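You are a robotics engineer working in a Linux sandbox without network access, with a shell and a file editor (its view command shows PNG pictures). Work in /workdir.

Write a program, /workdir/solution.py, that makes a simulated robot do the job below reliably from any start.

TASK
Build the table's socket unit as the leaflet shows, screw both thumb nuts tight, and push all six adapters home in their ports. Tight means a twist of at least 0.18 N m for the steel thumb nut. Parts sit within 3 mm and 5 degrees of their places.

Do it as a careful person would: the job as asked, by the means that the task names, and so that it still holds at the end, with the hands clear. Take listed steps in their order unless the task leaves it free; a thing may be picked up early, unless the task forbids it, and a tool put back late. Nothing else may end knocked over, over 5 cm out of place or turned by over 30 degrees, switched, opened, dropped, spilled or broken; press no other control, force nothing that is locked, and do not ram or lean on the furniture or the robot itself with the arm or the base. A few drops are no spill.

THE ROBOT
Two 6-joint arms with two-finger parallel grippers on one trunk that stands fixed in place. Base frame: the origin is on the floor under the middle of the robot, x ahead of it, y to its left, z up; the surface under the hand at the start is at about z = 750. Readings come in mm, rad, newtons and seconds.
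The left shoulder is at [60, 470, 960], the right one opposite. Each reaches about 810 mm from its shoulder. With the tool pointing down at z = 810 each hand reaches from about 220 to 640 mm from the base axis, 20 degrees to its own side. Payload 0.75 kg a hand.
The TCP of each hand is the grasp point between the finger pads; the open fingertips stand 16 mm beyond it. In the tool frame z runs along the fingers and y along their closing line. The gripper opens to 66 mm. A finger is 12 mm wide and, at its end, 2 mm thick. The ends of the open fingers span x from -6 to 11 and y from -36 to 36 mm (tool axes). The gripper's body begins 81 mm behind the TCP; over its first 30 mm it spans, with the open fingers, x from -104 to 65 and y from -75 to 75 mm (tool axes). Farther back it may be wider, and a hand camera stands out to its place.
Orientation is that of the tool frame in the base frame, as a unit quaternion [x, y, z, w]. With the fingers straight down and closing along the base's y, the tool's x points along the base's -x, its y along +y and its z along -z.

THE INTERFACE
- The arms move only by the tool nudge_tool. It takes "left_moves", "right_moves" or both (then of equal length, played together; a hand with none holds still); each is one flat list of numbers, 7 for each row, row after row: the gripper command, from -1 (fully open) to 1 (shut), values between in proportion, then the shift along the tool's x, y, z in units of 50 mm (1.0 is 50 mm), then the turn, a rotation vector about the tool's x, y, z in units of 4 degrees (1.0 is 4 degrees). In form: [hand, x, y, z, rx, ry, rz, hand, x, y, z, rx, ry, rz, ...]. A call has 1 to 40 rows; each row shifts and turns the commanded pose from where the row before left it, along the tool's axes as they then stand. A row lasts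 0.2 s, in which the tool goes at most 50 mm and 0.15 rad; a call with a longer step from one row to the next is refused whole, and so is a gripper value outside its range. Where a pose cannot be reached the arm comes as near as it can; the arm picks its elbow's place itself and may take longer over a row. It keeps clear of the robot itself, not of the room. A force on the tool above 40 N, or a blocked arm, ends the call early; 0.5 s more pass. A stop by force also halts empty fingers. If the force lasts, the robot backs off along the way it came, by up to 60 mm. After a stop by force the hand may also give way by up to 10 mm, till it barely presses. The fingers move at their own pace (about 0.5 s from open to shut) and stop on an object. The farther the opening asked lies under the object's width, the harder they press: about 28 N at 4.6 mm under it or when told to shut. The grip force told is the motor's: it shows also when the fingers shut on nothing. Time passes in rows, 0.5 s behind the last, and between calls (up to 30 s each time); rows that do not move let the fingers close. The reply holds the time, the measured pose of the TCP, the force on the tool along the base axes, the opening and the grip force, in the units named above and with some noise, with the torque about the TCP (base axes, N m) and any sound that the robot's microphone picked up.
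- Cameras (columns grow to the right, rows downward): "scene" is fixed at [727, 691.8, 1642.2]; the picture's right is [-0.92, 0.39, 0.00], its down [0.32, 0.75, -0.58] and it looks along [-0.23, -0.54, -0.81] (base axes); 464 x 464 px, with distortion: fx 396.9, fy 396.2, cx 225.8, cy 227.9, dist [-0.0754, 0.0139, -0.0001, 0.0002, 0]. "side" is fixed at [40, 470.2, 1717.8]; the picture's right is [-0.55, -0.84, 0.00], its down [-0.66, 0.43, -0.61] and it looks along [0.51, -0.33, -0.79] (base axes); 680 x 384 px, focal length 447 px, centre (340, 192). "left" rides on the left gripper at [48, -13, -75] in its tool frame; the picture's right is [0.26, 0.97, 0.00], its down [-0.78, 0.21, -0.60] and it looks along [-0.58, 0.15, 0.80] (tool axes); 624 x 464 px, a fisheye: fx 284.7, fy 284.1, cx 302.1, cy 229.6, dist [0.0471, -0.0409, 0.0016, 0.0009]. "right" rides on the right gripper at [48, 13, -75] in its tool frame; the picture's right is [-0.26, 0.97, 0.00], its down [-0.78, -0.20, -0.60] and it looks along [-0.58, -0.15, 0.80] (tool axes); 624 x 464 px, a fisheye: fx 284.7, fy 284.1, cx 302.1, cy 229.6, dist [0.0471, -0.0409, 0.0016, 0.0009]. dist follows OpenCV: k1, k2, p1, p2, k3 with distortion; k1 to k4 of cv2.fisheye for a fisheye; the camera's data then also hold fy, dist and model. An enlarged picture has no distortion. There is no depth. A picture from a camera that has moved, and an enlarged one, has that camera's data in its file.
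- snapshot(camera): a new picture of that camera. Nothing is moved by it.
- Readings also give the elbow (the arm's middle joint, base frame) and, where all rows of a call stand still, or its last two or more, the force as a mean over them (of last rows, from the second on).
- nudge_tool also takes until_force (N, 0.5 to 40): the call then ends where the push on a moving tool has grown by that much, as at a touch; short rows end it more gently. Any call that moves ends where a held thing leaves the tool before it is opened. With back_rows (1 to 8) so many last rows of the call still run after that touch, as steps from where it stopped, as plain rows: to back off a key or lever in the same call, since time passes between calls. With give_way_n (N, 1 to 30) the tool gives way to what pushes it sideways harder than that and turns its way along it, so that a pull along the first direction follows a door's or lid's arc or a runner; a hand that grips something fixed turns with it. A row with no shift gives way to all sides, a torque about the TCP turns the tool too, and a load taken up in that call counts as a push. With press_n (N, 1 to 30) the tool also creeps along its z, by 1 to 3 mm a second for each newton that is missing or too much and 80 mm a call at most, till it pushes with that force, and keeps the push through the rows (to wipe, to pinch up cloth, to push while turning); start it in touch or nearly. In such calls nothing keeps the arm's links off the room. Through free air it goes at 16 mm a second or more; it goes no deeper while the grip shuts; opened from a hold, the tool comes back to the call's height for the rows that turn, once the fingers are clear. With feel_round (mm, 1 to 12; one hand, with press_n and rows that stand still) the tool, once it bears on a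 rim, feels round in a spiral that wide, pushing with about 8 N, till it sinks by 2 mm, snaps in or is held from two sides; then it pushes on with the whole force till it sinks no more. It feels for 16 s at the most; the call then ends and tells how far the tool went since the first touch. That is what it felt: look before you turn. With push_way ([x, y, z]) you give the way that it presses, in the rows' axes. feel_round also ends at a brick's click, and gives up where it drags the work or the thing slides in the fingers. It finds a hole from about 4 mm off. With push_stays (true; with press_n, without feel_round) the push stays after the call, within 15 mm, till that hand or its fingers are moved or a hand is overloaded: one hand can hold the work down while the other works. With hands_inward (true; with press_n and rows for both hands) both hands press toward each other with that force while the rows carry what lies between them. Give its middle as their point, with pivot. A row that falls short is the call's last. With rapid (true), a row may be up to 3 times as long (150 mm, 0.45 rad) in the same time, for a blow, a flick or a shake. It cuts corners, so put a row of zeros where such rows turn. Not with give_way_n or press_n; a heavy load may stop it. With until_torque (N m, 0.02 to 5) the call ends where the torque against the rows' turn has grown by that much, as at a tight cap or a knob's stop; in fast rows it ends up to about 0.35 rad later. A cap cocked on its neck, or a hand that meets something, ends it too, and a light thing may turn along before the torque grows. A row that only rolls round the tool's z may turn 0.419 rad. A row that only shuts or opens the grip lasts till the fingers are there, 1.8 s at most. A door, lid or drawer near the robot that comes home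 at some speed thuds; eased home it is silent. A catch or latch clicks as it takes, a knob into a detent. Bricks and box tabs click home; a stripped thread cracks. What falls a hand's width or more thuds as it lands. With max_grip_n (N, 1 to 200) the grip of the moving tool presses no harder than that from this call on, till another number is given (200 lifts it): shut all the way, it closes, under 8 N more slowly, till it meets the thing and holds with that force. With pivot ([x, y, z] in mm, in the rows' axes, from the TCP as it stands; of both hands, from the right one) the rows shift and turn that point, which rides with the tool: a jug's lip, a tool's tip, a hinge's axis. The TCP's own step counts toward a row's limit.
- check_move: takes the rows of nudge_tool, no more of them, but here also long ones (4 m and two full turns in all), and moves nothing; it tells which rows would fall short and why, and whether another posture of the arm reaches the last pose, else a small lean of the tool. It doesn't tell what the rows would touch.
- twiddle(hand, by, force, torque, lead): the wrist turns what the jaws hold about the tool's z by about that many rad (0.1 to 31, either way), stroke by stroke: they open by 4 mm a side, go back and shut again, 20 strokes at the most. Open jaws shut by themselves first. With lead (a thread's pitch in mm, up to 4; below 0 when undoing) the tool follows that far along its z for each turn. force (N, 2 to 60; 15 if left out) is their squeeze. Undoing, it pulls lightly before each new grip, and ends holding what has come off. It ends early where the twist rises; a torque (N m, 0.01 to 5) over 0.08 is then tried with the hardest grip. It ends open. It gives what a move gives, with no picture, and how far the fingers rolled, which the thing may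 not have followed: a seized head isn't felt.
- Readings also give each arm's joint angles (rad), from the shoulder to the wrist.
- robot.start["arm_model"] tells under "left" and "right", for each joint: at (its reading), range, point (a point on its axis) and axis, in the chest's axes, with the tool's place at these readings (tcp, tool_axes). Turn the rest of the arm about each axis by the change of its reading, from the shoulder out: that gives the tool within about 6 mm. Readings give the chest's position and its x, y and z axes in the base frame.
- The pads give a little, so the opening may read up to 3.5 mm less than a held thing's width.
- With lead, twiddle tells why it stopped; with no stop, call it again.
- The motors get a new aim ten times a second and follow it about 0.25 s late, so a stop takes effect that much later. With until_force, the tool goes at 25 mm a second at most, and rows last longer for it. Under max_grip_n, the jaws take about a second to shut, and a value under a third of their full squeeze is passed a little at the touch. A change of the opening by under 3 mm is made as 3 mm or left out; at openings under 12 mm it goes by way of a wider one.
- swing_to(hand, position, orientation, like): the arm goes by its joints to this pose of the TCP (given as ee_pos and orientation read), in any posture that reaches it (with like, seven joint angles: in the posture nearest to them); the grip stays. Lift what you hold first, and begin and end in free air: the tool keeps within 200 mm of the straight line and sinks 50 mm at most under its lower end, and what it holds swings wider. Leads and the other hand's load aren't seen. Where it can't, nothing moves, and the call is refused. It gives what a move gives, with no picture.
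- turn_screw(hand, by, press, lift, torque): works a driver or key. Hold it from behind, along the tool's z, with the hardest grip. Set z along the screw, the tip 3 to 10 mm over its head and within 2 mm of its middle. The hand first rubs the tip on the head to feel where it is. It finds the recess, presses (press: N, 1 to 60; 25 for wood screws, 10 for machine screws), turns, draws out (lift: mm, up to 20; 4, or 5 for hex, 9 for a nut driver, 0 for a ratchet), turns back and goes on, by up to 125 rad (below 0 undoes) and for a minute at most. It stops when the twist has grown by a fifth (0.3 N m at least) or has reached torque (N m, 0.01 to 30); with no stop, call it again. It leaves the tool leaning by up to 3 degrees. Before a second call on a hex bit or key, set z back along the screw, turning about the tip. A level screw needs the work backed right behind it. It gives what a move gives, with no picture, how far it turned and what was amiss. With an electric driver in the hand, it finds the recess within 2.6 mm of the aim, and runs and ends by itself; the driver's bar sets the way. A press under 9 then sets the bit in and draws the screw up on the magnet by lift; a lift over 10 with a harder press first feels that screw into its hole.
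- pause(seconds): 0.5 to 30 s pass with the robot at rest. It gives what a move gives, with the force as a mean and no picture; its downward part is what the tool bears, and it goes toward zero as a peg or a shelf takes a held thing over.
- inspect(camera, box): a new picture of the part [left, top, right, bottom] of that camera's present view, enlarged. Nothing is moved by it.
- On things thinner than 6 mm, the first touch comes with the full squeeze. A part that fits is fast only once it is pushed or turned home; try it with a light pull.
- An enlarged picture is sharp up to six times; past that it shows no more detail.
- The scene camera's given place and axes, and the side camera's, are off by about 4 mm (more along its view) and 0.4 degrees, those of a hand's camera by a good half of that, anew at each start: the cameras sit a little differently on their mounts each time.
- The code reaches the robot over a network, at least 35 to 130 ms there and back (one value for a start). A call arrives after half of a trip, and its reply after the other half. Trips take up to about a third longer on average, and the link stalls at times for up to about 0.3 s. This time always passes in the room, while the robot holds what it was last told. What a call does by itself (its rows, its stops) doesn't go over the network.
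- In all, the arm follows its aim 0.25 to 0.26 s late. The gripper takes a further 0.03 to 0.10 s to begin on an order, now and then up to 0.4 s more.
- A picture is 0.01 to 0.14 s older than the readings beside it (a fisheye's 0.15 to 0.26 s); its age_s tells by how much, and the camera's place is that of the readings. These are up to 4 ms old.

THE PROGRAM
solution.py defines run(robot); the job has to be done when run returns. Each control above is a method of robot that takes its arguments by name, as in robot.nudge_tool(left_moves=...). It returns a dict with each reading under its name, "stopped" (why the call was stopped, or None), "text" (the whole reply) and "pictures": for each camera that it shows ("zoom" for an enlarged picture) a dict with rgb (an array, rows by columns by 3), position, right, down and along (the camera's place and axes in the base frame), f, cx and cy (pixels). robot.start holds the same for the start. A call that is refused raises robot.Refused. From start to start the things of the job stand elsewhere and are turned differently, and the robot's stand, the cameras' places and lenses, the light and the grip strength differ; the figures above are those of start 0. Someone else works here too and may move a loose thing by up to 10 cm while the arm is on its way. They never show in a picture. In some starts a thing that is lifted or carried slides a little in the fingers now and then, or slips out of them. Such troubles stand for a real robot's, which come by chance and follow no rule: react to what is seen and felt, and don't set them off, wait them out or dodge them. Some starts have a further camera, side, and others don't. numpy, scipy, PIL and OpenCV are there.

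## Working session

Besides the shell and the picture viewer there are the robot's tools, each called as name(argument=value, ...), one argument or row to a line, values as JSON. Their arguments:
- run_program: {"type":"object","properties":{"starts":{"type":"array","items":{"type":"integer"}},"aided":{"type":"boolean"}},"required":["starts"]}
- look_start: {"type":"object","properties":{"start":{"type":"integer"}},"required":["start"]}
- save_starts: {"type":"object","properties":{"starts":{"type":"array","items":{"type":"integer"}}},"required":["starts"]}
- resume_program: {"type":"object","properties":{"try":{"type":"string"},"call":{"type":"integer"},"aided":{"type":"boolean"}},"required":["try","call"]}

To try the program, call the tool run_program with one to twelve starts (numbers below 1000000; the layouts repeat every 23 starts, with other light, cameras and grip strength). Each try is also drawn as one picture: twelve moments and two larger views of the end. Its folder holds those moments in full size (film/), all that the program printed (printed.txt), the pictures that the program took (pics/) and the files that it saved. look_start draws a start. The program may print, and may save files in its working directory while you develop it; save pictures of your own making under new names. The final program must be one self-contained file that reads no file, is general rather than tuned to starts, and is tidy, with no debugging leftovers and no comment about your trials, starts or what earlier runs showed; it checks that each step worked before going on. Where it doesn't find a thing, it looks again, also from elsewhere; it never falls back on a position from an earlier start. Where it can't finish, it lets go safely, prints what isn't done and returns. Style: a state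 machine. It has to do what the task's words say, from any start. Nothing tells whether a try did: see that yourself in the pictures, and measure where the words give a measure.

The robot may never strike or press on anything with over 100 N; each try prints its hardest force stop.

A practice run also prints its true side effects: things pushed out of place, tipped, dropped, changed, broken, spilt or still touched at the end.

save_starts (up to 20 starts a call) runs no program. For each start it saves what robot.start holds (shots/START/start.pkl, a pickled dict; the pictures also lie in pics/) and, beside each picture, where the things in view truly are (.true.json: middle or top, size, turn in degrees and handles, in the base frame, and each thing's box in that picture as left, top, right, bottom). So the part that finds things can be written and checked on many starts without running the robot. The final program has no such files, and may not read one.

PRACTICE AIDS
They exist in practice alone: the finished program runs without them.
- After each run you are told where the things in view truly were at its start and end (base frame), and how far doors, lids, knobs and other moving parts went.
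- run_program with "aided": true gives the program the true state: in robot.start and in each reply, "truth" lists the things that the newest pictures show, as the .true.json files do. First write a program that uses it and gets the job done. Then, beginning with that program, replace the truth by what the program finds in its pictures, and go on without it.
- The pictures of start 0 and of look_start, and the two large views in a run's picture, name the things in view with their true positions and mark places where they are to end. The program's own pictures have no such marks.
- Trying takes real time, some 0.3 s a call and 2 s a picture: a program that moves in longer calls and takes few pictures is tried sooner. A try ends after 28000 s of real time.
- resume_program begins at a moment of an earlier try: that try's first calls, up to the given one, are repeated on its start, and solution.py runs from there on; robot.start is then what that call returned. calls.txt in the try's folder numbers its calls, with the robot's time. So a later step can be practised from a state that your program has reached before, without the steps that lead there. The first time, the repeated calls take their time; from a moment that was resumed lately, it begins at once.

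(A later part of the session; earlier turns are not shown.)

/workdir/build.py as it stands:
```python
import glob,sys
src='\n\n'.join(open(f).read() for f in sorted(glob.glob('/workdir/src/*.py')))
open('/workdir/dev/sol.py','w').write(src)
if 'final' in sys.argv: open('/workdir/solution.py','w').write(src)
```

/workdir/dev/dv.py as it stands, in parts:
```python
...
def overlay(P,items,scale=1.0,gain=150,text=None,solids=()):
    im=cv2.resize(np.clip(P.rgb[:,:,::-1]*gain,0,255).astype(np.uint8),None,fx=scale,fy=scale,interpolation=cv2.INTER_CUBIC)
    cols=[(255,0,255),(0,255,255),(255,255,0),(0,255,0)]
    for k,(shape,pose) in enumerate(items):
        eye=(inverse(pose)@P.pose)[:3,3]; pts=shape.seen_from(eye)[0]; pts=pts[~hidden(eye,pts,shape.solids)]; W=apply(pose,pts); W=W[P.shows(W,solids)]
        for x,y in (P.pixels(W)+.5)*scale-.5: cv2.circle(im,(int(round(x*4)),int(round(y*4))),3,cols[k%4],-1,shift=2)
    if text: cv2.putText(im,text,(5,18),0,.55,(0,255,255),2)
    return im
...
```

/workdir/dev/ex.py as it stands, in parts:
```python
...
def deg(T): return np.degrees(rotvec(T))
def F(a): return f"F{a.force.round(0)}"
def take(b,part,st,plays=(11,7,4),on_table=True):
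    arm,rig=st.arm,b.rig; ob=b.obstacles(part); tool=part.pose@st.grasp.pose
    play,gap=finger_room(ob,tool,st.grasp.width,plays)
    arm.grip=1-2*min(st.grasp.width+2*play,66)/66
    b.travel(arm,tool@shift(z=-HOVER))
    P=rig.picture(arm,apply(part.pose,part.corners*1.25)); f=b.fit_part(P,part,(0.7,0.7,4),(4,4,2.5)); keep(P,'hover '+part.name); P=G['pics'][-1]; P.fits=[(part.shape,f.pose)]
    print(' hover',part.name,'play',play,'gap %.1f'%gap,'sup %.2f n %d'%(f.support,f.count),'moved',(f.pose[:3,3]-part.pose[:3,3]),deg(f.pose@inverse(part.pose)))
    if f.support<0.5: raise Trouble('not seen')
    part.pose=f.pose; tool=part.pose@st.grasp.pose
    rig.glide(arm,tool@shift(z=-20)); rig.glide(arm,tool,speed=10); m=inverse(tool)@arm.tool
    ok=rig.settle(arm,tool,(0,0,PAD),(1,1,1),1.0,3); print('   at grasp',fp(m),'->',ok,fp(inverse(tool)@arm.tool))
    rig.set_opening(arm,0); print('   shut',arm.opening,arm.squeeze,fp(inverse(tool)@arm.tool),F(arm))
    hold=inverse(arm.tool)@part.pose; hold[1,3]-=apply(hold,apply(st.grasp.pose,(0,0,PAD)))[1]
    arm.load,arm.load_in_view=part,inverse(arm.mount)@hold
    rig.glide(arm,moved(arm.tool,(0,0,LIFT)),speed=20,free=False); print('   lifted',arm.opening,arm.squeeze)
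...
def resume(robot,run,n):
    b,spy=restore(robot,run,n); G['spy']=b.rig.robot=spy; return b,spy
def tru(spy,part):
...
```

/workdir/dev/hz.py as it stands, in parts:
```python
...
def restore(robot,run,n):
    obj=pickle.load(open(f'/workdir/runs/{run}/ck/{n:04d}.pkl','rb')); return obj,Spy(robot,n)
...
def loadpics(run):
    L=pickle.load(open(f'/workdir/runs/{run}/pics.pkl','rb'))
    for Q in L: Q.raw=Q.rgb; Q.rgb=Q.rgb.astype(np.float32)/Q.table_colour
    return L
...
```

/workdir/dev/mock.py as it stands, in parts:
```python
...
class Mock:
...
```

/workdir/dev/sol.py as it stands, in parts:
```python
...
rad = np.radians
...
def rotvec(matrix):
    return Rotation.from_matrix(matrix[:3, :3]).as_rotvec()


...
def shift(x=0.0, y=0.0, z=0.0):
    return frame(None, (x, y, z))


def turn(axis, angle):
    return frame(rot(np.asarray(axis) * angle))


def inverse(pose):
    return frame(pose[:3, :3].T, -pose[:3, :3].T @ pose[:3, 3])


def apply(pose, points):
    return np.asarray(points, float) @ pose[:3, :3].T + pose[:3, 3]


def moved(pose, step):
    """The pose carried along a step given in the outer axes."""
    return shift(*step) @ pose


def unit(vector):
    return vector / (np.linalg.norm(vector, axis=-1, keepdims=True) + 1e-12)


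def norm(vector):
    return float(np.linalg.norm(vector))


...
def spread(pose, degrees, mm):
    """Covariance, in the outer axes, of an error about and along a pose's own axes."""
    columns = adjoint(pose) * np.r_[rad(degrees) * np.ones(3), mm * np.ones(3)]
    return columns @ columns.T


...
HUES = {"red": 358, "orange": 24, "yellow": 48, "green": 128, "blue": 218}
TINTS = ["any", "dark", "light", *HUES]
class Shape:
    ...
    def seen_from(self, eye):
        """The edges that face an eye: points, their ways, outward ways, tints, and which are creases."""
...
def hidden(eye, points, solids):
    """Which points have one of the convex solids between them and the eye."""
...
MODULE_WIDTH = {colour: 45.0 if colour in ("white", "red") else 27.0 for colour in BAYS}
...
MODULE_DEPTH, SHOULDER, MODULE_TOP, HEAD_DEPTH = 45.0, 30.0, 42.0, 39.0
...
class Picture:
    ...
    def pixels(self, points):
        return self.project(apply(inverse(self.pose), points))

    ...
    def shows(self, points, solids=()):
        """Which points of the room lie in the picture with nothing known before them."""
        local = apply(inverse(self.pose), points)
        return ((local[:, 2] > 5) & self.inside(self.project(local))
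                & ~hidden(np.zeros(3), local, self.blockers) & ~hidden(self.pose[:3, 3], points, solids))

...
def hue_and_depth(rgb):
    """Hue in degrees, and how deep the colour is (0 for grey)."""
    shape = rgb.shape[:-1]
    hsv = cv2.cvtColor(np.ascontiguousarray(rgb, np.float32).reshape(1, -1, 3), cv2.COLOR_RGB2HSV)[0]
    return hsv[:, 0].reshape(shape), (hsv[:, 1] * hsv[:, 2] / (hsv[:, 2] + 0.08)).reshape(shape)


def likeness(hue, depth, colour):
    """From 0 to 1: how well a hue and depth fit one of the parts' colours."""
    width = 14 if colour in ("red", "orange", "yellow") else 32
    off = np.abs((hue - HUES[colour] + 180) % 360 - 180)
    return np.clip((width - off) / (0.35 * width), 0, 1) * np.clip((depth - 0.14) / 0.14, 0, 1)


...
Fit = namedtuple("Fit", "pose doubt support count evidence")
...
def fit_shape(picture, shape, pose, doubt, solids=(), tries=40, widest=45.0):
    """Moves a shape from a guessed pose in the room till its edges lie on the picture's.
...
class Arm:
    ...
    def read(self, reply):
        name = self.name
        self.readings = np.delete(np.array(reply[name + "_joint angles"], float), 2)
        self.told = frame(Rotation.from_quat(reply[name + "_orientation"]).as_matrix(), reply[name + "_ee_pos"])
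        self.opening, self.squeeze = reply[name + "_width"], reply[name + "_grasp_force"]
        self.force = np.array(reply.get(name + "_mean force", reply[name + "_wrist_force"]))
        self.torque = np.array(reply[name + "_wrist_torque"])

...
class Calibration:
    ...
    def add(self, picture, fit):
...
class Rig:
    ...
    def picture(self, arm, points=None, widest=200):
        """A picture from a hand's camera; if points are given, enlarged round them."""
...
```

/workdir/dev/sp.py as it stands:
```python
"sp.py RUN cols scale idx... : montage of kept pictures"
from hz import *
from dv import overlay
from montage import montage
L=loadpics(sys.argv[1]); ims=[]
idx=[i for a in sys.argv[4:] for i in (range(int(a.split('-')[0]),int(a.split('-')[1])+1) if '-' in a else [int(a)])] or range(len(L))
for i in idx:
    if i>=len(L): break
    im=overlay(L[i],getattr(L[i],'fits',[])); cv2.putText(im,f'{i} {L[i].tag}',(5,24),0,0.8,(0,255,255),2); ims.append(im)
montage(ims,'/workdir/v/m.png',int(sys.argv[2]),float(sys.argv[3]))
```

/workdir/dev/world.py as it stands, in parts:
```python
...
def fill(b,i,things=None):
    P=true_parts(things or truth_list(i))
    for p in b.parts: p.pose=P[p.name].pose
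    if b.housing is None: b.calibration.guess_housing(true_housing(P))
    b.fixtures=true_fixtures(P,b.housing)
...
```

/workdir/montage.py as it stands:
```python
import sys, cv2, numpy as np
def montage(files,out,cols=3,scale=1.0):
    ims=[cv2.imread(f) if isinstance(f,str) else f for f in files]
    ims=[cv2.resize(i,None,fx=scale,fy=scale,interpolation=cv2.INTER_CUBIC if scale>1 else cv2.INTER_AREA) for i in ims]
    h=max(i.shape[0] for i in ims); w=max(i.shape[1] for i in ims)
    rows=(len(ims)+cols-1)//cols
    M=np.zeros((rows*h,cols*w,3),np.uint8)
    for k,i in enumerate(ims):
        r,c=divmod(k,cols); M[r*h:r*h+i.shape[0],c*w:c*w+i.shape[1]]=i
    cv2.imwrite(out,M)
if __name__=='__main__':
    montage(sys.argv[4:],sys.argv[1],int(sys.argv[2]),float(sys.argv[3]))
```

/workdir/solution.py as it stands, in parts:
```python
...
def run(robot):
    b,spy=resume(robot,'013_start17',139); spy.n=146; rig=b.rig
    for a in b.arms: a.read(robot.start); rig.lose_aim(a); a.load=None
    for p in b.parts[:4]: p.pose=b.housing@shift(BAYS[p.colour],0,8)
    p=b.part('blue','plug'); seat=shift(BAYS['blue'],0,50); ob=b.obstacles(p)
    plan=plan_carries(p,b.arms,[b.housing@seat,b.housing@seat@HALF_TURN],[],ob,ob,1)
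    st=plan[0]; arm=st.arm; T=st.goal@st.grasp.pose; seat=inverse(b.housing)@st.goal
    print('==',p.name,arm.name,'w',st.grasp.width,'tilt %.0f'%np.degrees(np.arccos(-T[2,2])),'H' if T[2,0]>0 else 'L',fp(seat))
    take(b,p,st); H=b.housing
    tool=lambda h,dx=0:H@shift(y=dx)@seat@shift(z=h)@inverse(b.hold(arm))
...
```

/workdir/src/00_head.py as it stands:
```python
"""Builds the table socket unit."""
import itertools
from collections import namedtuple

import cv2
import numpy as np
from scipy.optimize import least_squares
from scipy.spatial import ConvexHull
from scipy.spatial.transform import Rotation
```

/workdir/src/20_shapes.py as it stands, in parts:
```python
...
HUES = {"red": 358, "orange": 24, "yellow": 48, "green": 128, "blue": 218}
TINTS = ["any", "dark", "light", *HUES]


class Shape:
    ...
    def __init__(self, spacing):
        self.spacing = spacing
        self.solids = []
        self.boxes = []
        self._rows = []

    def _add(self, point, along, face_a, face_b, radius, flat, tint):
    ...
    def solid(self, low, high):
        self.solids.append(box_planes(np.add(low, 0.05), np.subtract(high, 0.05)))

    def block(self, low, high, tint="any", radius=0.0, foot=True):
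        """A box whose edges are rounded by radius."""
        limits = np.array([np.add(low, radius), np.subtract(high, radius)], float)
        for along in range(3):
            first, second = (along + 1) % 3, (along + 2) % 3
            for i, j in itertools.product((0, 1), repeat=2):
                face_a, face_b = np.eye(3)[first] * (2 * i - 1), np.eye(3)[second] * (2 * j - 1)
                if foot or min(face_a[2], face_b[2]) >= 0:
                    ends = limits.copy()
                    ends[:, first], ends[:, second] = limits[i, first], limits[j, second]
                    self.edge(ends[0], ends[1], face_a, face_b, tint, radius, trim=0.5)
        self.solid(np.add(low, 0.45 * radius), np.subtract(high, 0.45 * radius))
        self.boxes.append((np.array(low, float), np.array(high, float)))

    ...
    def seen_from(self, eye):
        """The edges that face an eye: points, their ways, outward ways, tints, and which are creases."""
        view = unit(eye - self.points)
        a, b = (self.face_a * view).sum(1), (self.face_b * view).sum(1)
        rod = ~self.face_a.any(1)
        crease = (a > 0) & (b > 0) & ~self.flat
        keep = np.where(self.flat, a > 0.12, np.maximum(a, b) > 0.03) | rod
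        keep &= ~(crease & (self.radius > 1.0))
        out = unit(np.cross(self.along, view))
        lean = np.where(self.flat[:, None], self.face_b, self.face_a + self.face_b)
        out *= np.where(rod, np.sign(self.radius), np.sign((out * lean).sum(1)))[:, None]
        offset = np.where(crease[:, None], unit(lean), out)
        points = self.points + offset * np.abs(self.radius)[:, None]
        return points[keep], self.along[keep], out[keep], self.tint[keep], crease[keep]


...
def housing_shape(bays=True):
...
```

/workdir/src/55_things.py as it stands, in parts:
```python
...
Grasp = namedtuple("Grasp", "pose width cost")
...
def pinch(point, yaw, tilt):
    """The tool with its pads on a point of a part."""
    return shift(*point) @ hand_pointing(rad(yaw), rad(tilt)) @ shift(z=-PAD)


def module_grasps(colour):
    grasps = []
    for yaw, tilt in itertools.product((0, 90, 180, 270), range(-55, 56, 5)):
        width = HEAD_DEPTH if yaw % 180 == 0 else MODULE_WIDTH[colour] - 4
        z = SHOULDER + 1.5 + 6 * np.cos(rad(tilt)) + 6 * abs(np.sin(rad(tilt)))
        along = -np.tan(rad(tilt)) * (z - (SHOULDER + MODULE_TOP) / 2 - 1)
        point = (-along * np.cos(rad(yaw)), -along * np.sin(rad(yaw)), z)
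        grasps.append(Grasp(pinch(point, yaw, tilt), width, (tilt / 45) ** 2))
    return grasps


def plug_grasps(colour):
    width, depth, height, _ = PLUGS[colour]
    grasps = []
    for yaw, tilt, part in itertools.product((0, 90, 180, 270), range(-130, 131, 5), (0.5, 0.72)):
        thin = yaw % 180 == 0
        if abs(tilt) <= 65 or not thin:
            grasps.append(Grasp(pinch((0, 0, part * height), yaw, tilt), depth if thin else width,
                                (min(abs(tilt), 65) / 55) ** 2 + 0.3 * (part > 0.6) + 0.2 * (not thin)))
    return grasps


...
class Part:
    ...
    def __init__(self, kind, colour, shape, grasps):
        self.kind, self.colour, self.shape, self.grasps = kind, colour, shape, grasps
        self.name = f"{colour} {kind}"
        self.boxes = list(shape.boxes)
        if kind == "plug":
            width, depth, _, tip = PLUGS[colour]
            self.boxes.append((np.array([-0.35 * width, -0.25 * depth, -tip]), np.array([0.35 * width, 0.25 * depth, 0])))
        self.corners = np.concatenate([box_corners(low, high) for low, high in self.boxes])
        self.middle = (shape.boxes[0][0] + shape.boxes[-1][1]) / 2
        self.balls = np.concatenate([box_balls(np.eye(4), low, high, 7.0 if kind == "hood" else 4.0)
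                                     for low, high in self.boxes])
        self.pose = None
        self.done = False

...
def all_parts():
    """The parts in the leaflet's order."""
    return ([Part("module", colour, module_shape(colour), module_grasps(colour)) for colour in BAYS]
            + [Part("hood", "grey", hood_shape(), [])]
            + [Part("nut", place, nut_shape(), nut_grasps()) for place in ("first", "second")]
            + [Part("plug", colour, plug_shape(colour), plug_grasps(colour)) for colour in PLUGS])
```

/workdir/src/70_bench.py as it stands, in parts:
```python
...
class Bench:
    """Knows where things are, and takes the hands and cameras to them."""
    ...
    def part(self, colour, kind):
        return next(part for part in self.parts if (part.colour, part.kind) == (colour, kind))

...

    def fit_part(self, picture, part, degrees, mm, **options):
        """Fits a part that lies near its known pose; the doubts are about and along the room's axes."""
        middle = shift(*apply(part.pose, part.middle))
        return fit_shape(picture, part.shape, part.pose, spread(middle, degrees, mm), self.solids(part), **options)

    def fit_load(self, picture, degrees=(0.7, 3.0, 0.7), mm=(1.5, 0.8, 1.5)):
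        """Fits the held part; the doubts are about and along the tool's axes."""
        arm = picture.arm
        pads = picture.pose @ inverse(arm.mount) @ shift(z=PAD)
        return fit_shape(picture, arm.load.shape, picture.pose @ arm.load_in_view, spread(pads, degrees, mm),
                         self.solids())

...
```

View /workdir/v/m.png

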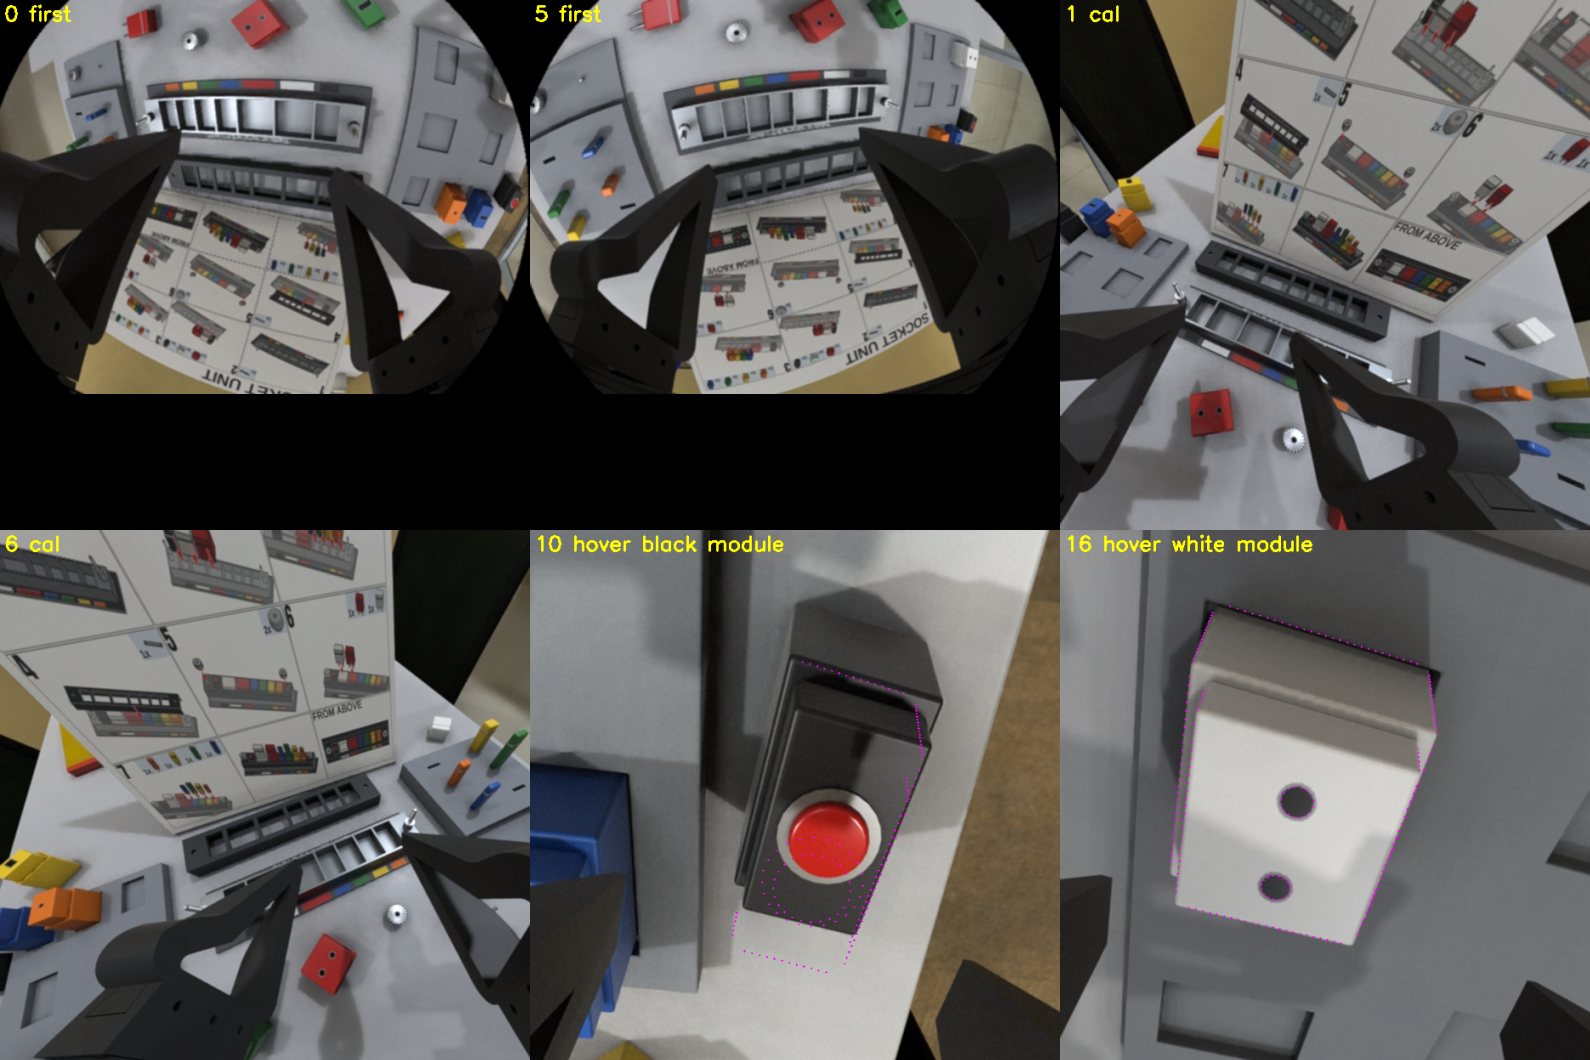

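```bash
cd /workdir; cat > src/35_search.py <<'E'
# ---------------------------------------------------------------- searching a picture for a shape

WAYS = np.array([(np.cos(angle), np.sin(angle)) for angle in np.arange(16) * np.pi / 8])
UNSEEN = 0.3


class Overhead:
    """A square of one level of the room, as a picture shows it, redrawn from straight above."""

    def __init__(self, picture, centre, half, step, solids=()):
        self.picture, self.centre, self.step = picture, np.asarray(centre, float), step
        self.half = int(np.ceil(half / step))
        xs = np.arange(-self.half, self.half + 1) * step
        self.points = self.centre + np.stack(np.broadcast_arrays(xs[None], xs[:, None], 0.0), -1)
        blur = 0.4 * step * picture.f / norm(self.centre - picture.pose[:3, 3])
        source = cv2.GaussianBlur(picture.rgb, (0, 0), blur) if blur > 0.7 else picture.rgb
        self.rgb = cv2.remap(source, picture.pixels(self.points).astype(np.float32), None, cv2.INTER_LINEAR,
                             borderMode=cv2.BORDER_REPLICATE)
        coarse = self.points[::3, ::3]
        seen = picture.shows(coarse.reshape(-1, 3), solids).reshape(coarse.shape[:2])
        self.seen = np.kron(seen, np.ones((3, 3), bool))[:len(xs), :len(xs)]
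        self._edges, self._responses = None, {}

    def cells(self, points):
        """Columns and rows at which points of the room appear."""
        eye = self.picture.pose[:3, 3]
        flat = eye + (points - eye) * (self.centre[2] - eye[2]) / (points[..., 2:] - eye[2])
        return (flat - self.centre)[..., :2] / self.step + self.half

    @staticmethod
    def _beside(image, way):
        carry = np.float32([[1, 0, -way[0]], [0, 1, -way[1]]])
        return cv2.warpAffine(image, carry, image.shape[1::-1], borderMode=cv2.BORDER_REPLICATE)

    def edges(self):
        """For each of the ways, how much each cell looks like an edge across it."""
        if self._edges is None:
            dx, dy = (cv2.Sobel(self.rgb, cv2.CV_32F, *order, ksize=3) / 4 for order in ((1, 0), (0, 1)))
            xx, xy, yy = (dx * dx).sum(2), (dx * dy).sum(2), (dy * dy).sum(2)
            contrast = (xx + yy) / (0.035 + 0.06 * self.rgb.mean(2)) ** 2
            across = [(c * c * xx + 2 * c * s * xy + s * s * yy) / (xx + yy + 1e-9) for c, s in WAYS[:8]]
            self._edges = [(contrast / (1 + contrast) * share ** 4).astype(np.float32) for share in across]
        return self._edges * 2

    def response(self, tint, crease):
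        """Like edges, for the edges of a thing of this tint."""
        if (tint, crease) not in self._responses:
            like = likeness(*hue_and_depth(self.rgb), tint) if tint in HUES else self.rgb.mean(2)
            maps = []
            for way, edge in zip(WAYS, self.edges()):
                inner, outer = self._beside(like, -1.5 * way), self._beside(like, 1.5 * way)
                if tint in HUES:
                    edge = edge * inner * (0.7 * outer if crease else 1 - 0.65 * outer)
                elif tint != "any" and not crease:
                    edge = edge * np.where((outer > inner) == (tint == "dark"), 1, 0.1)
                edge = edge.astype(np.float32)
                edge = np.maximum(edge, 0.8 * cv2.dilate(edge, np.ones((3, 3), np.uint8)))
                maps.append(np.where(self.seen, edge, np.float32(UNSEEN)))
            self._responses[tint, crease] = np.array(maps)
        return self._responses[tint, crease]

    def search(self, shape, poses, reach, most=5):
        """Slides a shape from each of the poses by up to reach; returns the best scores, each with its pose."""
        eye, span = self.picture.pose[:3, 3], int(reach / self.step)
        found = []
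        for pose in poses:
            own_eye = apply(inverse(pose), eye)
            rows = shape.seen_from(own_eye)
            every = max(1, len(rows[0]) // 130)
            points, along, out, tints, creases = (row[::every] for row in rows)
            spots = apply(pose, points)
            cells = self.cells(spots)
            way, outward = (self.cells(spots + 0.1 * v @ pose[:3, :3].T) - cells for v in (along, out))
            normals = way[:, ::-1] * (1, -1)
            normals *= np.where((normals * outward).sum(1) < 0, -1, 1)[:, None]
            ways = (normals @ WAYS.T).argmax(1)
            cols, lines = np.round(cells).astype(int).T - span
            keep = (np.minimum(cols, lines) >= 0) & (np.maximum(cols, lines) <= 2 * (self.half - span))
            keep &= ~hidden(own_eye, points, shape.solids)
            if keep.sum() < 12:
                continue
            scores = np.zeros((2 * span + 1,) * 2, np.float32)
            for tint, crease in set(zip(tints[keep], creases[keep])):
                these = keep & (tints == tint) & (creases == crease)
                windows = sliding_window_view(self.response(TINTS[tint], crease), scores.shape, (1, 2))
                scores += windows[ways[these], lines[these], cols[these]].sum(0)
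            line, col = np.unravel_index(scores.argmax(), scores.shape)
            scale = (spots[:, 2].mean() - eye[2]) / (self.centre[2] - eye[2])
            step = np.array([col - span, line - span, 0]) * self.step * scale
            found.append((float(scores.max() / keep.sum()), moved(pose, step)))
        best = []
        for score, pose in sorted(found, key=lambda entry: -entry[0]):
            if len(best) < most and all(norm(rotvec(inverse(pose) @ other)) > rad(13)
                                        or norm(pose[:3, 3] - other[:3, 3]) > 6 * self.step for _, other in best):
                best.append((score, pose))
        return best
E
sed -i 's/^import numpy as np/import numpy as np\nfrom numpy.lib.stride_tricks import sliding_window_view/' src/00_head.py
python3 - <<'E'
import re
s=open('/workdir/src/70_bench.py').read()
old=s[s.index('    def fit_part('):s.index('    def fit_load(')]
new='''    def fit_part(self, picture, part, poses, reach, degrees=(1.0, 1.0, 4.0), depth=3.0, most=3):
        """The best fit of a part that lies within reach of one of the poses, which share their middle."""
        solids, middle = self.solids(part), apply(poses[0], part.middle)
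        view = Overhead(picture, middle, 1.6 * part.radius + reach, part.radius / 36, solids)
        fits = [Fit(poses[0], None, 0.0, 0, None)]
        for _, pose in view.search(part.shape, poses, reach, most):
            middle = apply(pose, part.middle)
            ray = np.r_[0, 0, 0, depth * unit(middle - picture.pose[:3, 3])]
            doubt = spread(shift(*middle), degrees, 0.03 * part.radius) + np.outer(ray, ray)
            fits.append(fit_shape(picture, part.shape, pose, doubt, solids, tries=16))
        return max(fits, key=lambda fit: fit.support)

'''
s=s.replace(old,new); open('/workdir/src/70_bench.py','w').write(s)
s=open('/workdir/src/55_things.py').read()
s=s.replace("        self.balls = np.concatenate([box","        self.radius = np.linalg.norm(self.corners - self.middle, axis=1).max()\n        self.balls = np.concatenate([box")
old=s[s.index('def module_grasps'):s.index('def plug_grasps')]
s=s.replace(old,'''def module_grasps(colour):
    return [Grasp(pinch((0, 0, 24.5), yaw, tilt), MODULE_DEPTH if yaw % 180 == 0 else MODULE_WIDTH[colour],
                  (min(abs(tilt), 65) / 45) ** 2)
            for yaw, tilt in itertools.product((0, 90, 180, 270), range(-180, 180, 5))]


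''')
open('/workdir/src/55_things.py','w').write(s)
s=open('/workdir/dev/ex.py').read()
s=s.replace("f=b.fit_part(P,part,(0.7,0.7,4),(4,4,2.5));","f=b.fit_part(P,part,near(part),14);").replace("part.corners*1.25","part.middle+(part.corners-part.middle)*1.5")
s=s.replace("def take(","""def near(part,angles=(0,-10,10)):
    m=apply(part.pose,part.middle); return [shift(*m)@turn(Z,rad(a))@shift(*-m)@part.pose for a in angles]
def take(""")
s=s.replace("b,spy=restore(robot,run,n);","b,spy=restore(robot,run,n); renew(b);")
s+='''
def renew(b):
    new=all_parts()
    for p,q in zip(b.parts,new):
        for k,v in q.__dict__.items():
            if k not in p.__dict__ or k in('shape','grasps','boxes','corners','middle','balls','radius'): p.__dict__[k]=v
'''
open('/workdir/dev/ex.py','w').write(s)
E
python3 build.py; cat > dev/s1.py <<'E'
from ex import *
from dv import overlay
from montage import montage
from mock import Mock
ims=[]
for run,lay in(('013_start17',17),('013_start5',5),('013_start12',12),('014_start17',17)):
    for P in loadpics(run):
        if P.tag.startswith('hover'):
            b=Bench(Mock(lay)); fill(b,lay); p=next(p for p in b.parts if p.name==P.tag[6:]); t=time.time()
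            f=b.fit_part(P,p,near(p),14); print(run,p.name,'%.2f %d'%(f.support,f.count),f.pose[:3,3]-p.pose[:3,3],deg(f.pose@inverse(p.pose)),'%.2fs'%(time.time()-t)); ims.append(overlay(P,[(p.shape,f.pose)]))
montage(ims,'/workdir/v/m.png',5,0.5)
E
cd dev; python3 s1.py
```

```text
013_start17 black module 0.89 176 [-7.75  7.59  0.12] [-0.03  0.23  0.16] 0.07s
013_start17 white module 0.96 201 [-5.56  6.06  0.23] [0.22 0.4  0.35] 0.06s
013_start17 red module 0.96 210 [-2.67  5.21  1.73] [0.09 0.29 0.  ] 0.06s
013_start17 blue module 0.93 139 [-5.79  8.82 -1.21] [0.74 0.19 0.44] 0.06s
013_start5 black module 0.92 198 [ 6.37 -2.45  0.92] [-0.59  0.29 -0.21] 0.06s
013_start5 white module 0.98 150 [ 7.33 -0.99  0.94] [ 0.26 -0.15 -0.17] 0.06s
013_start5 red module 0.92 182 [ 6.84 -1.62  0.5 ] [ 0.28 -0.05 -0.05] 0.06s
013_start5 blue module 0.91 139 [ 6.7  -1.64  0.1 ] [-0.54 -0.03 -0.13] 0.05s
013_start12 black module 0.90 171 [-5.46  6.01  2.8 ] [-0.03  0.51  1.24] 0.06s
013_start12 white module 0.94 230 [-4.41  4.21  3.01] [1.09 0.18 0.67] 0.07s
013_start12 red module 0.93 230 [-1.79  2.54  1.68] [ 0.38 -0.07  0.46] 0.07s
013_start12 blue module 0.85 149 [-5.72  4.9   2.85] [ 0.96 -0.26  1.16] 0.06s
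014_start17 blue plug 0.49 76 [ 1.9   6.49 -0.4 ] [ 0.78  0.55 -0.  ] 0.05s
```

View /workdir/v/m.png

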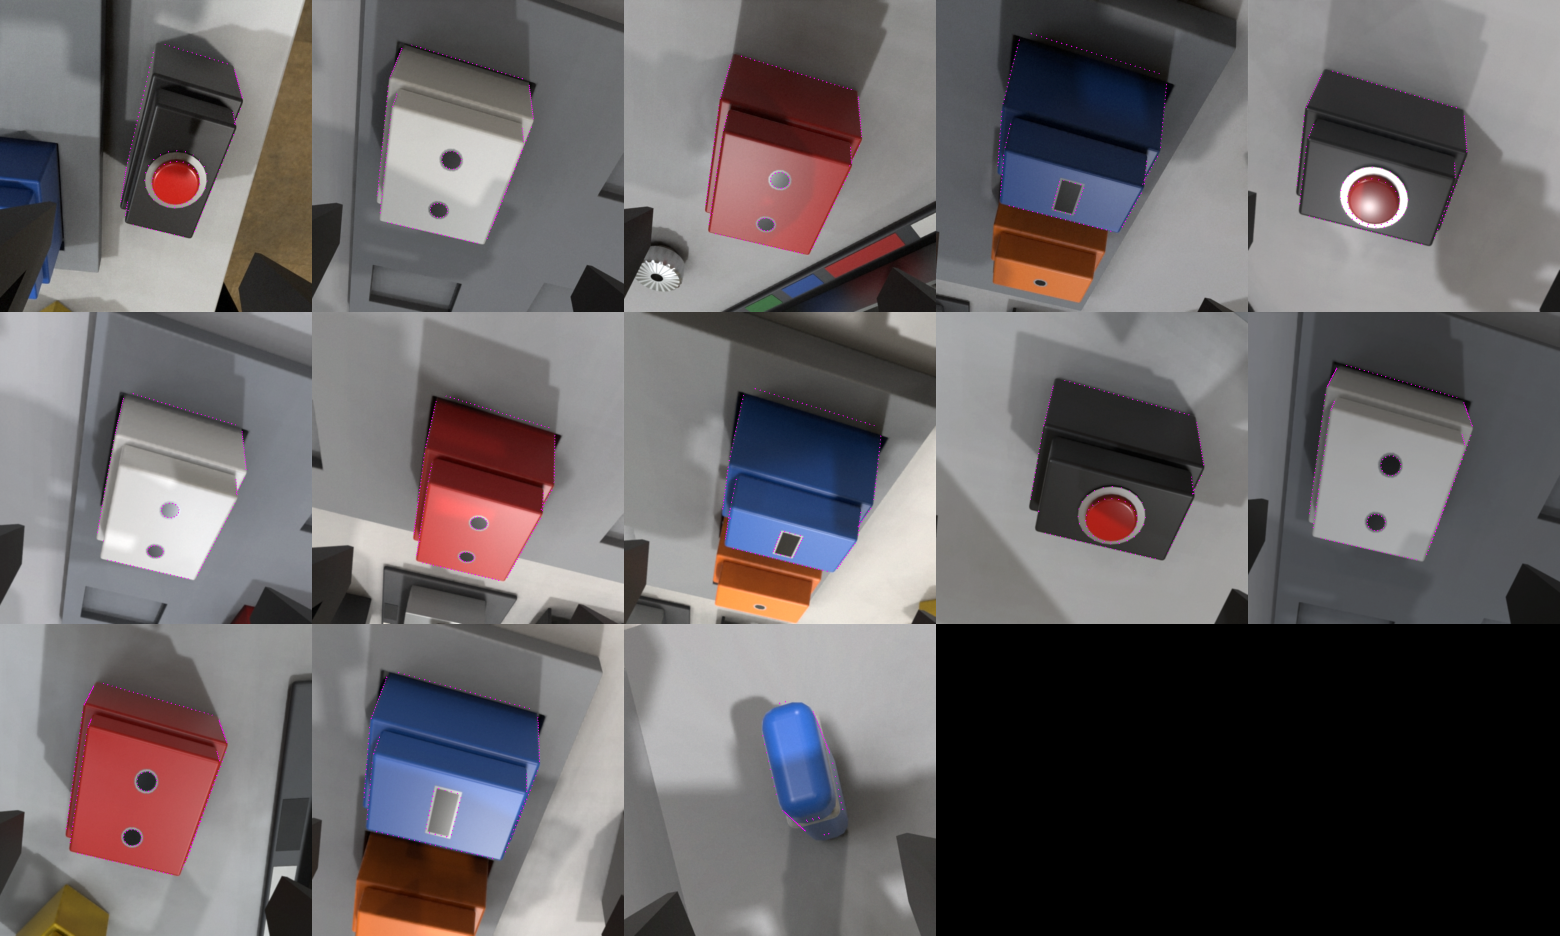

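```bash
cd /workdir; python3 - <<'E'
s=open('/workdir/src/20_shapes.py').read()
s=s.replace("""        self.boxes = []
        self._rows = []
""","""        self.boxes = []
        self._rows, self._corners = [], []
""")
s=s.replace("""        self.solid(np.add(low, 0.45 * radius), np.subtract(high, 0.45 * radius))
""","""        for signs in itertools.product((-1, 1), (-1, 1), (-1, 1) if foot else (1,)):
            if radius > 2:
                middle = np.where(np.array(signs) < 0, *limits)
                self._corners.append(np.r_[middle, signs, radius, TINTS.index(tint)])
        self.solid(np.add(low, 0.45 * radius), np.subtract(high, 0.45 * radius))
""")
s=s.replace("""        return self

    def seen_from""","""        self.corners = np.reshape(self._corners, (-1, 8))
        return self

    def _round_corners(self, eye):
        view = unit(eye - self.corners[:, :3])[:, None]
        first = unit(np.cross(view, (0.3, 0.5, 0.8)))
        out = WAYS[:, :1] * first + WAYS[:, 1:] * np.cross(view, first)
        corner, way = np.nonzero((out * self.corners[:, None, 3:6] > 0).all(2))
        out, rows = out[corner, way], self.corners[corner]
        return (rows[:, :3] + rows[:, 6:7] * out, np.cross(view[corner, 0], out), out, rows[:, 7].astype(int),
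                np.zeros(len(rows), bool))

    def seen_from""")
s=s.replace("""        return points[keep], self.along[keep], out[keep], self.tint[keep], crease[keep]
""","""        rows = points[keep], self.along[keep], out[keep], self.tint[keep], crease[keep]
        return tuple(map(np.concatenate, zip(rows, self._round_corners(eye)))) if len(self.corners) else rows
""")
s=s.replace('''TINTS = ["any", "dark", "light", *HUES]
''','''TINTS = ["any", "dark", "light", *HUES]
WAYS = np.array([(np.cos(angle), np.sin(angle)) for angle in np.arange(16) * np.pi / 8])
''')
open('/workdir/src/20_shapes.py','w').write(s)
s=open('/workdir/src/35_search.py').read()
s=s.replace("WAYS = np.array([(np.cos(angle), np.sin(angle)) for angle in np.arange(16) * np.pi / 8])\n","")
open('/workdir/src/35_search.py','w').write(s)
s=open('/workdir/dev/ex.py').read()
s=s.replace("    new=all_parts()\n","    new=all_parts(); b.housing_shape=housing_shape()\n").replace("if f.support<0.5: raise","if f.support<0.4: raise")
open('/workdir/dev/ex.py','w').write(s)
E
python3 build.py; cd dev; python3 s1.py | tail -1; python3 - <<'E'
from ex import *
from dv import overlay
from mock import Mock
P=loadpics('014_start17')[0]; b=Bench(Mock(17)); fill(b,17); p=b.part('blue','plug'); f=b.fit_part(P,p,near(p),14)
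cv2.imwrite('/workdir/v/m.png',overlay(P,[(p.shape,f.pose)],2)[200:1000,400:1100])
E
```

```text
014_start17 blue plug 0.61 92 [ 2.54  5.39 -0.49] [-0.22 -0.12  1.  ] 0.06s
```

View /workdir/v/m.png

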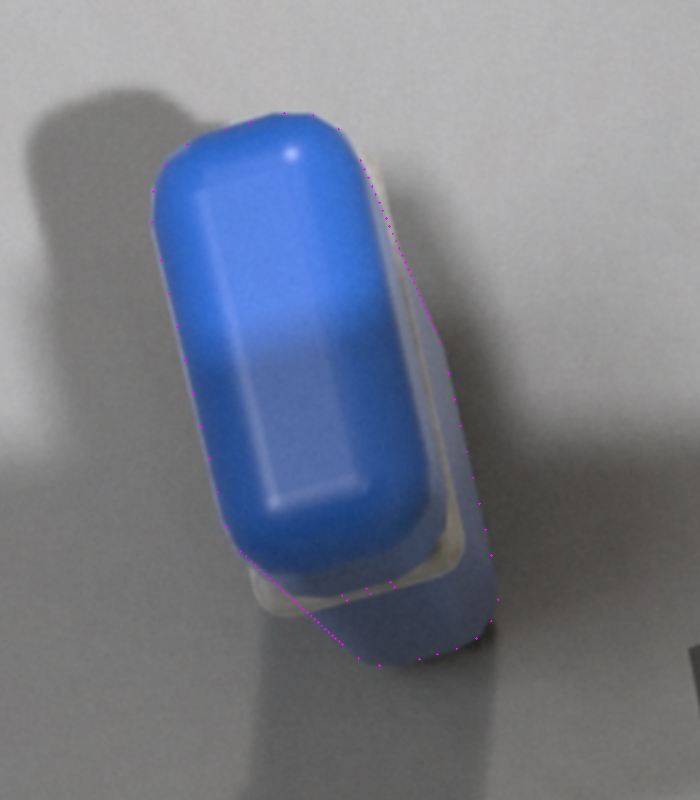

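```bash
cd /workdir; python3 - <<'E'
s=open('/workdir/src/20_shapes.py').read()
s=s.replace("""        out = unit(np.cross(self.along, view))
""","""        out = np.cross(self.along, view)
        keep &= np.arange(len(keep)) * 0.618 % 1 < 1.15 * np.linalg.norm(out, axis=1)
        out = unit(out)
""")
open('/workdir/src/20_shapes.py','w').write(s)
E
python3 build.py; cd dev; python3 s1.py | cut -c1-40 | tr '\n' ';'; sed -i 's/spy.n=146/spy.n=145/' ../solution.py
```

```text
013_start17 black module 0.84 139 [-7.52;013_start17 white module 0.97 175 [-5.58;013_start17 red module 0.97 181 [-2.67  ;013_start17 blue module 0.93 114 [-5.81 ;013_start5 black module 0.91 174 [ 6.36 ;013_start5 white module 0.98 129 [ 7.34 ;013_start5 red module 0.92 147 [ 6.85 -1;013_start5 blue module 0.91 110 [ 6.71 -;013_start12 black module 0.89 153 [-5.45;013_start12 white module 0.95 171 [-4.41;013_start12 red module 0.93 200 [-1.82  ;013_start12 blue module 0.85 123 [-5.73 ;014_start17 blue plug 0.68 56 [ 2.54  5.;
```

resume_program(
  try="013_start17",
  call=145,
  aided=true,
)

```text
start 17: the program ran to its end; ended at 356 s after 55 calls; force stops 0; side effects: su nut1 is still touched; picture: runs/015_start17/film.png
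truly, at the start (base frame, mm): switch module middle [568.0, 416.0, 772.0], turned -99.0 degrees; mains module middle [420.0, 345.0, 776.0], turned -90.0 degrees; mains module middle [401.0, 32.0, 771.0], turned -56.0 degrees; data module middle [600.0, 360.0, 776.0], turned -90.0 degrees; video module middle [378.0, 143.0, 771.0], turned 130.0 degrees; network module middle [691.0, 361.0, 771.0], turned 45.0 degrees; audio module middle [600.0, 305.0, 776.0], turned -90.0 degrees; socket hood middle [621.0, 13.0, 760.0], turned -90.0 degrees; charger middle [711.0, -355.0, 761.0], turned -134.0 degrees; charger middle [372.0, -157.0, 761.0], turned -178.0 degrees; memory stick middle [500.0, -255.0, 790.0], turned -90.0 degrees; video receiver middle [555.0, -345.0, 795.0], turned -90.0 degrees; network adapter middle [605.0, -345.0, 788.0], turned -90.0 degrees; audio receiver middle [555.0, -255.0, 786.0], turned -90.0 degrees; steel thumb nut middle [413.0, -66.0, 758.0], turned 113.0 degrees; steel thumb nut middle [420.0, -340.0, 766.0], turned -90.0 degrees
truly, at the end (base frame, mm): switch module middle [515.0, 110.0, 780.0], turned -90.0 degrees; mains module middle [515.0, 71.0, 779.0], turned -90.0 degrees; mains module middle [515.0, 22.0, 779.0], turned -90.0 degrees; data module middle [515.0, -18.0, 779.0], turned -90.0 degrees; video module middle [378.0, 143.0, 771.0], turned 130.0 degrees; network module middle [691.0, 361.0, 771.0], turned 45.0 degrees; audio module middle [600.0, 305.0, 776.0], turned -90.0 degrees; socket hood middle [621.0, 13.0, 760.0], turned -90.0 degrees; charger middle [711.0, -355.0, 761.0], turned -134.0 degrees; charger middle [372.0, -157.0, 761.0], turned -178.0 degrees; memory stick middle [516.0, -12.0, 819.0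], turned -90.0 degrees; video receiver middle [554.0, -345.0, 795.0], turned -90.0 degrees; network adapter middle [604.0, -345.0, 788.0], turned -90.0 degrees; audio receiver middle [554.0, -256.0, 786.0], turned -90.0 degrees; steel thumb nut middle [413.0, -66.0, 758.0], turned 113.0 degrees; steel thumb nut middle [515.0, -142.0, 807.0], turned -109.0 degrees
```

```bash
cd /workdir; R=$(ls -d runs/* | tail -1); cut -c1-330 $R/log.txt; python3 dev/sp.py $(basename $R) 4 0.6
```

```text
== blue plug right w 9 tilt 30 H [18.  0. 50.] r[0. 0. 0.]
 hover blue plug play 11 gap 11.0 sup 0.69 n 56 moved [ 2.39  5.14 -0.49] [-0.17 -0.11  0.89]
   at grasp [-1.  -0.3 -0.1] r[0.01 0.03 0.22] -> True [-1.  -0.3 -0.1] r[0.01 0.03 0.22]
   shut 7.8 33.6 [-0.9  0.9  0.5] r[0.   0.03 0.22] F[-11.  -3.   4.]
   lifted 7.8 33.5
   high load sup 0.90 n 25 change [0.  0.8 0.2] r[ 0.27 -1.07  0.06] housing [ 0.3 -0.5  0. ] r[-0.04 -0.09  0.07]
dx 4 settled False [0.3 3.2 7.7] r[-0.3  -0.06 -0.04] F[22. 16. -4.]
[ck 161 t=249.4 ]
   press 4 [-3.2  7.9  7.9] r[ 1.09  1.18 -0.2 ] F[12.  8.  2.] 
   press 8 [-4.3  9.   8. ] r[ 1.11  1.62 -0.36] F[-6. -5. 10.] 
   press 14 [-6.9 10.7  7.2] r[ 1.45  2.41 -0.51] F[-6. -6. 14.] 
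   press 22 [-12.9  13.4   5.7] r[ 2.48  3.73 -0.48] F[-4. -4. 20.] 
   pressed load sup 0.80 n 26 change [ 2.  -0.2  0.7] r[ 0.04 -3.47  0.11] housing [ 0.1 -0.2 -0. ] r[ 0.04 -0.02  0.08]
   seen [-13.7  13.2   6.2] r[ 2.34  0.27 -0.66] ('data module', [515.0, -18.0, 779.0], -90.0, 1) [([526.0, -6.0, 824.0], -91.0, 5)]
dx 2 settled False [ 0.1  2.4 11.8] r[-0.2  -0.02  0.37] F[-13.  -8.   2.]
   press 4 [-1.5  3.6  6.4] r[-0.31  0.5   0.1 ] F[-10.  -7.   6.] 
   press 8 [-2.5  4.   6.1] r[-0.2   0.84 -0.  ] F[-5. -5. 11.] 
   press 14 [-6.9  2.5  3.3] r[-0.13  1.29  0.01] F[-8. -7. 14.] 
   press 22 [-12.7   2.8  -1.7] r[0.19 2.33 0.13] F[-13. -10.  20.] 
   pressed load sup 0.44 n 27 change [-0.7 -0.3 -0.9] r[ 0.   -0.98  0.05] housing [ 0.1  0.2 -0. ] r[ 0.07 -0.03  0.1 ]
   seen [-12.7   2.7  -1.6] r[0.18 2.33 0.1 ] ('data module', [516.0, -17.0, 779.0], -90.0, 4) [([516.0, -9.0, 819.0], -90.0, 20)]
   truth ('memory stick', [516.0, -13.0, 819.0], -90.0, 16)
 hover first nut play 11 gap 3.6 sup 0.70 n 86 moved [3.9  5.09 4.58] [-1.43 -0.21 -7.73]
   at grasp [-0.8 -0.2  0.4] r[-0.   -0.15  0.19] -> True [-0.8 -0.2  0.4] r[-0.   -0.15  0.19]
   shut 24.4 33.0 [-0.4  0.1  0.6] r[-0.16 -0.11  0.27] F[1. 0. 4.]
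   lifted 24.4 33.0
   high load sup 0.90 n 74 change [-0.4  1.3  2.9] r[ 0.14  0.87 -0.  ] housing [-0.   0.5 -0.1] r[0.12 0.03 0.01]
settled True [0.2 0.1 4.3] r[ 0.02 -0.08  0.14] F[ 2.  0. -6.]
[ck 194 t=295.6 ]
   feel [-2.7  2.4 -9.3] r[0.98 0.32 0.09] F[4. 3. 4.] the right tool went since the first touch: [-0.1, -0.7, -10.0] | stopped in row 2 (right hand): it sank and bears again, or is held from two sides; the commanded pose is now the measured one
   felt load sup 0.90 n 74 change [-1.  -0.1 -0.2] r[ 0.12 -0.58 -0.  ] housing [-0.3  0.7 -0.1] r[0.16 0.05 0.03]
   seen [-1.5  2.2 -9.1] r[ 0.83 -0.26  0.1 ] [([516.0, -142.0, 808.0], -78.0, 5)]
[ck 196 t=None ]
   twiddle 332.0 [ 0.   1.8 -8.9] r[  0.89  -0.12 -10.6 ] F[-2. -2. -0.] 25.0 fingers rolled: 0.576 | strokes: 4 | stopped: the arm has no room for the strokes
[([515.0, -142.0, 807.0], -107.0, 0)]
   twiddle 356.0 [  1.5   1.  -10. ] r[  0.55   0.8  -51.25] F[8. 6. 2.] 25.2 fingers rolled: 0.052 | strokes: 3 | stopped: the arm has no room for the strokes
[([515.0, -142.0, 807.0], -109.0, 0)]
[ck 200 t=None ]
real 151 s
```

```bash
cd /workdir; python3 -c "
import pickle,numpy as np
L=pickle.load(open('runs/015_start17/log.pkl','rb'))
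for n,name,kw,r in L:
    if n in(195,197,199): print(n,name,kw,'\n'.join(l for l in r['text'].split('\n') if not l.startswith(('left','chest'))))
"
```

```text
195 nudge_tool {'right_moves': [1, 0, 0, 0, 0, 0, 0, 1, 0, 0, 0, 0, 0, 0], 'press_n': 6, 'feel_round': 3} time_s: 299.8
right_ee_pos: [515.5, -142.4, 822.4]
right_orientation: [0.694, 0.72, 0.0, -0.009]
right_wrist_force: [10.5, 6.9, 1.9]
right_mean force: [4.37, 2.78, 4.48]
right_wrist_torque: [0.02, -0.02, -0.05]
right_width: 24.1
right_grasp_force: 31.9
right_joint angles: [0.618, 0.901, 0.0, 0.932, 0.017, 1.312, 2.147]
right_elbow: [282.1, -311.9, 1099.9]
right joints allow a turn about the tool's z of: [0.873, -5.061]
the right tool went since the first touch: [-0.1, -0.7, -10.0]
stopped in row 2 (right hand): it sank and bears again, or is held from two sides; the commanded pose is now the measured one
197 twiddle {'hand': 'right', 'by': 6.3, 'lead': 1.0, 'torque': 0.25} time_s: 332.0
right_ee_pos: [515.2, -143.7, 822.6]
right_orientation: [0.758, 0.652, -0.001, -0.009]
right_wrist_force: [-2.5, -2.1, -0.1]
right_wrist_torque: [0.15, -0.09, 0.04]
right_width: 25.0
right_grasp_force: 12.9
right_joint angles: [0.614, 0.895, 0.0, 0.941, 0.021, 1.309, 2.33]
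right_elbow: [282.1, -313.1, 1101.0]
fingers rolled: 0.576
strokes: 4
stopped: the arm has no room for the strokes
199 twiddle {'hand': 'right', 'by': 6.3, 'lead': 1.0, 'torque': 0.25} time_s: 356.0
right_ee_pos: [515.6, -145.0, 821.6]
right_orientation: [0.937, 0.348, -0.006, -0.014]
right_wrist_force: [8.5, 5.7, 1.7]
right_wrist_torque: [-0.21, 0.29, 0.24]
right_width: 25.2
right_grasp_force: 15.6
right_joint angles: [0.609, 0.895, 0.0, 0.944, 0.031, 1.306, 3.03]
right_elbow: [283.0, -314.9, 1101.0]
fingers rolled: 0.052
strokes: 3
stopped: the arm has no room for the strokes
```

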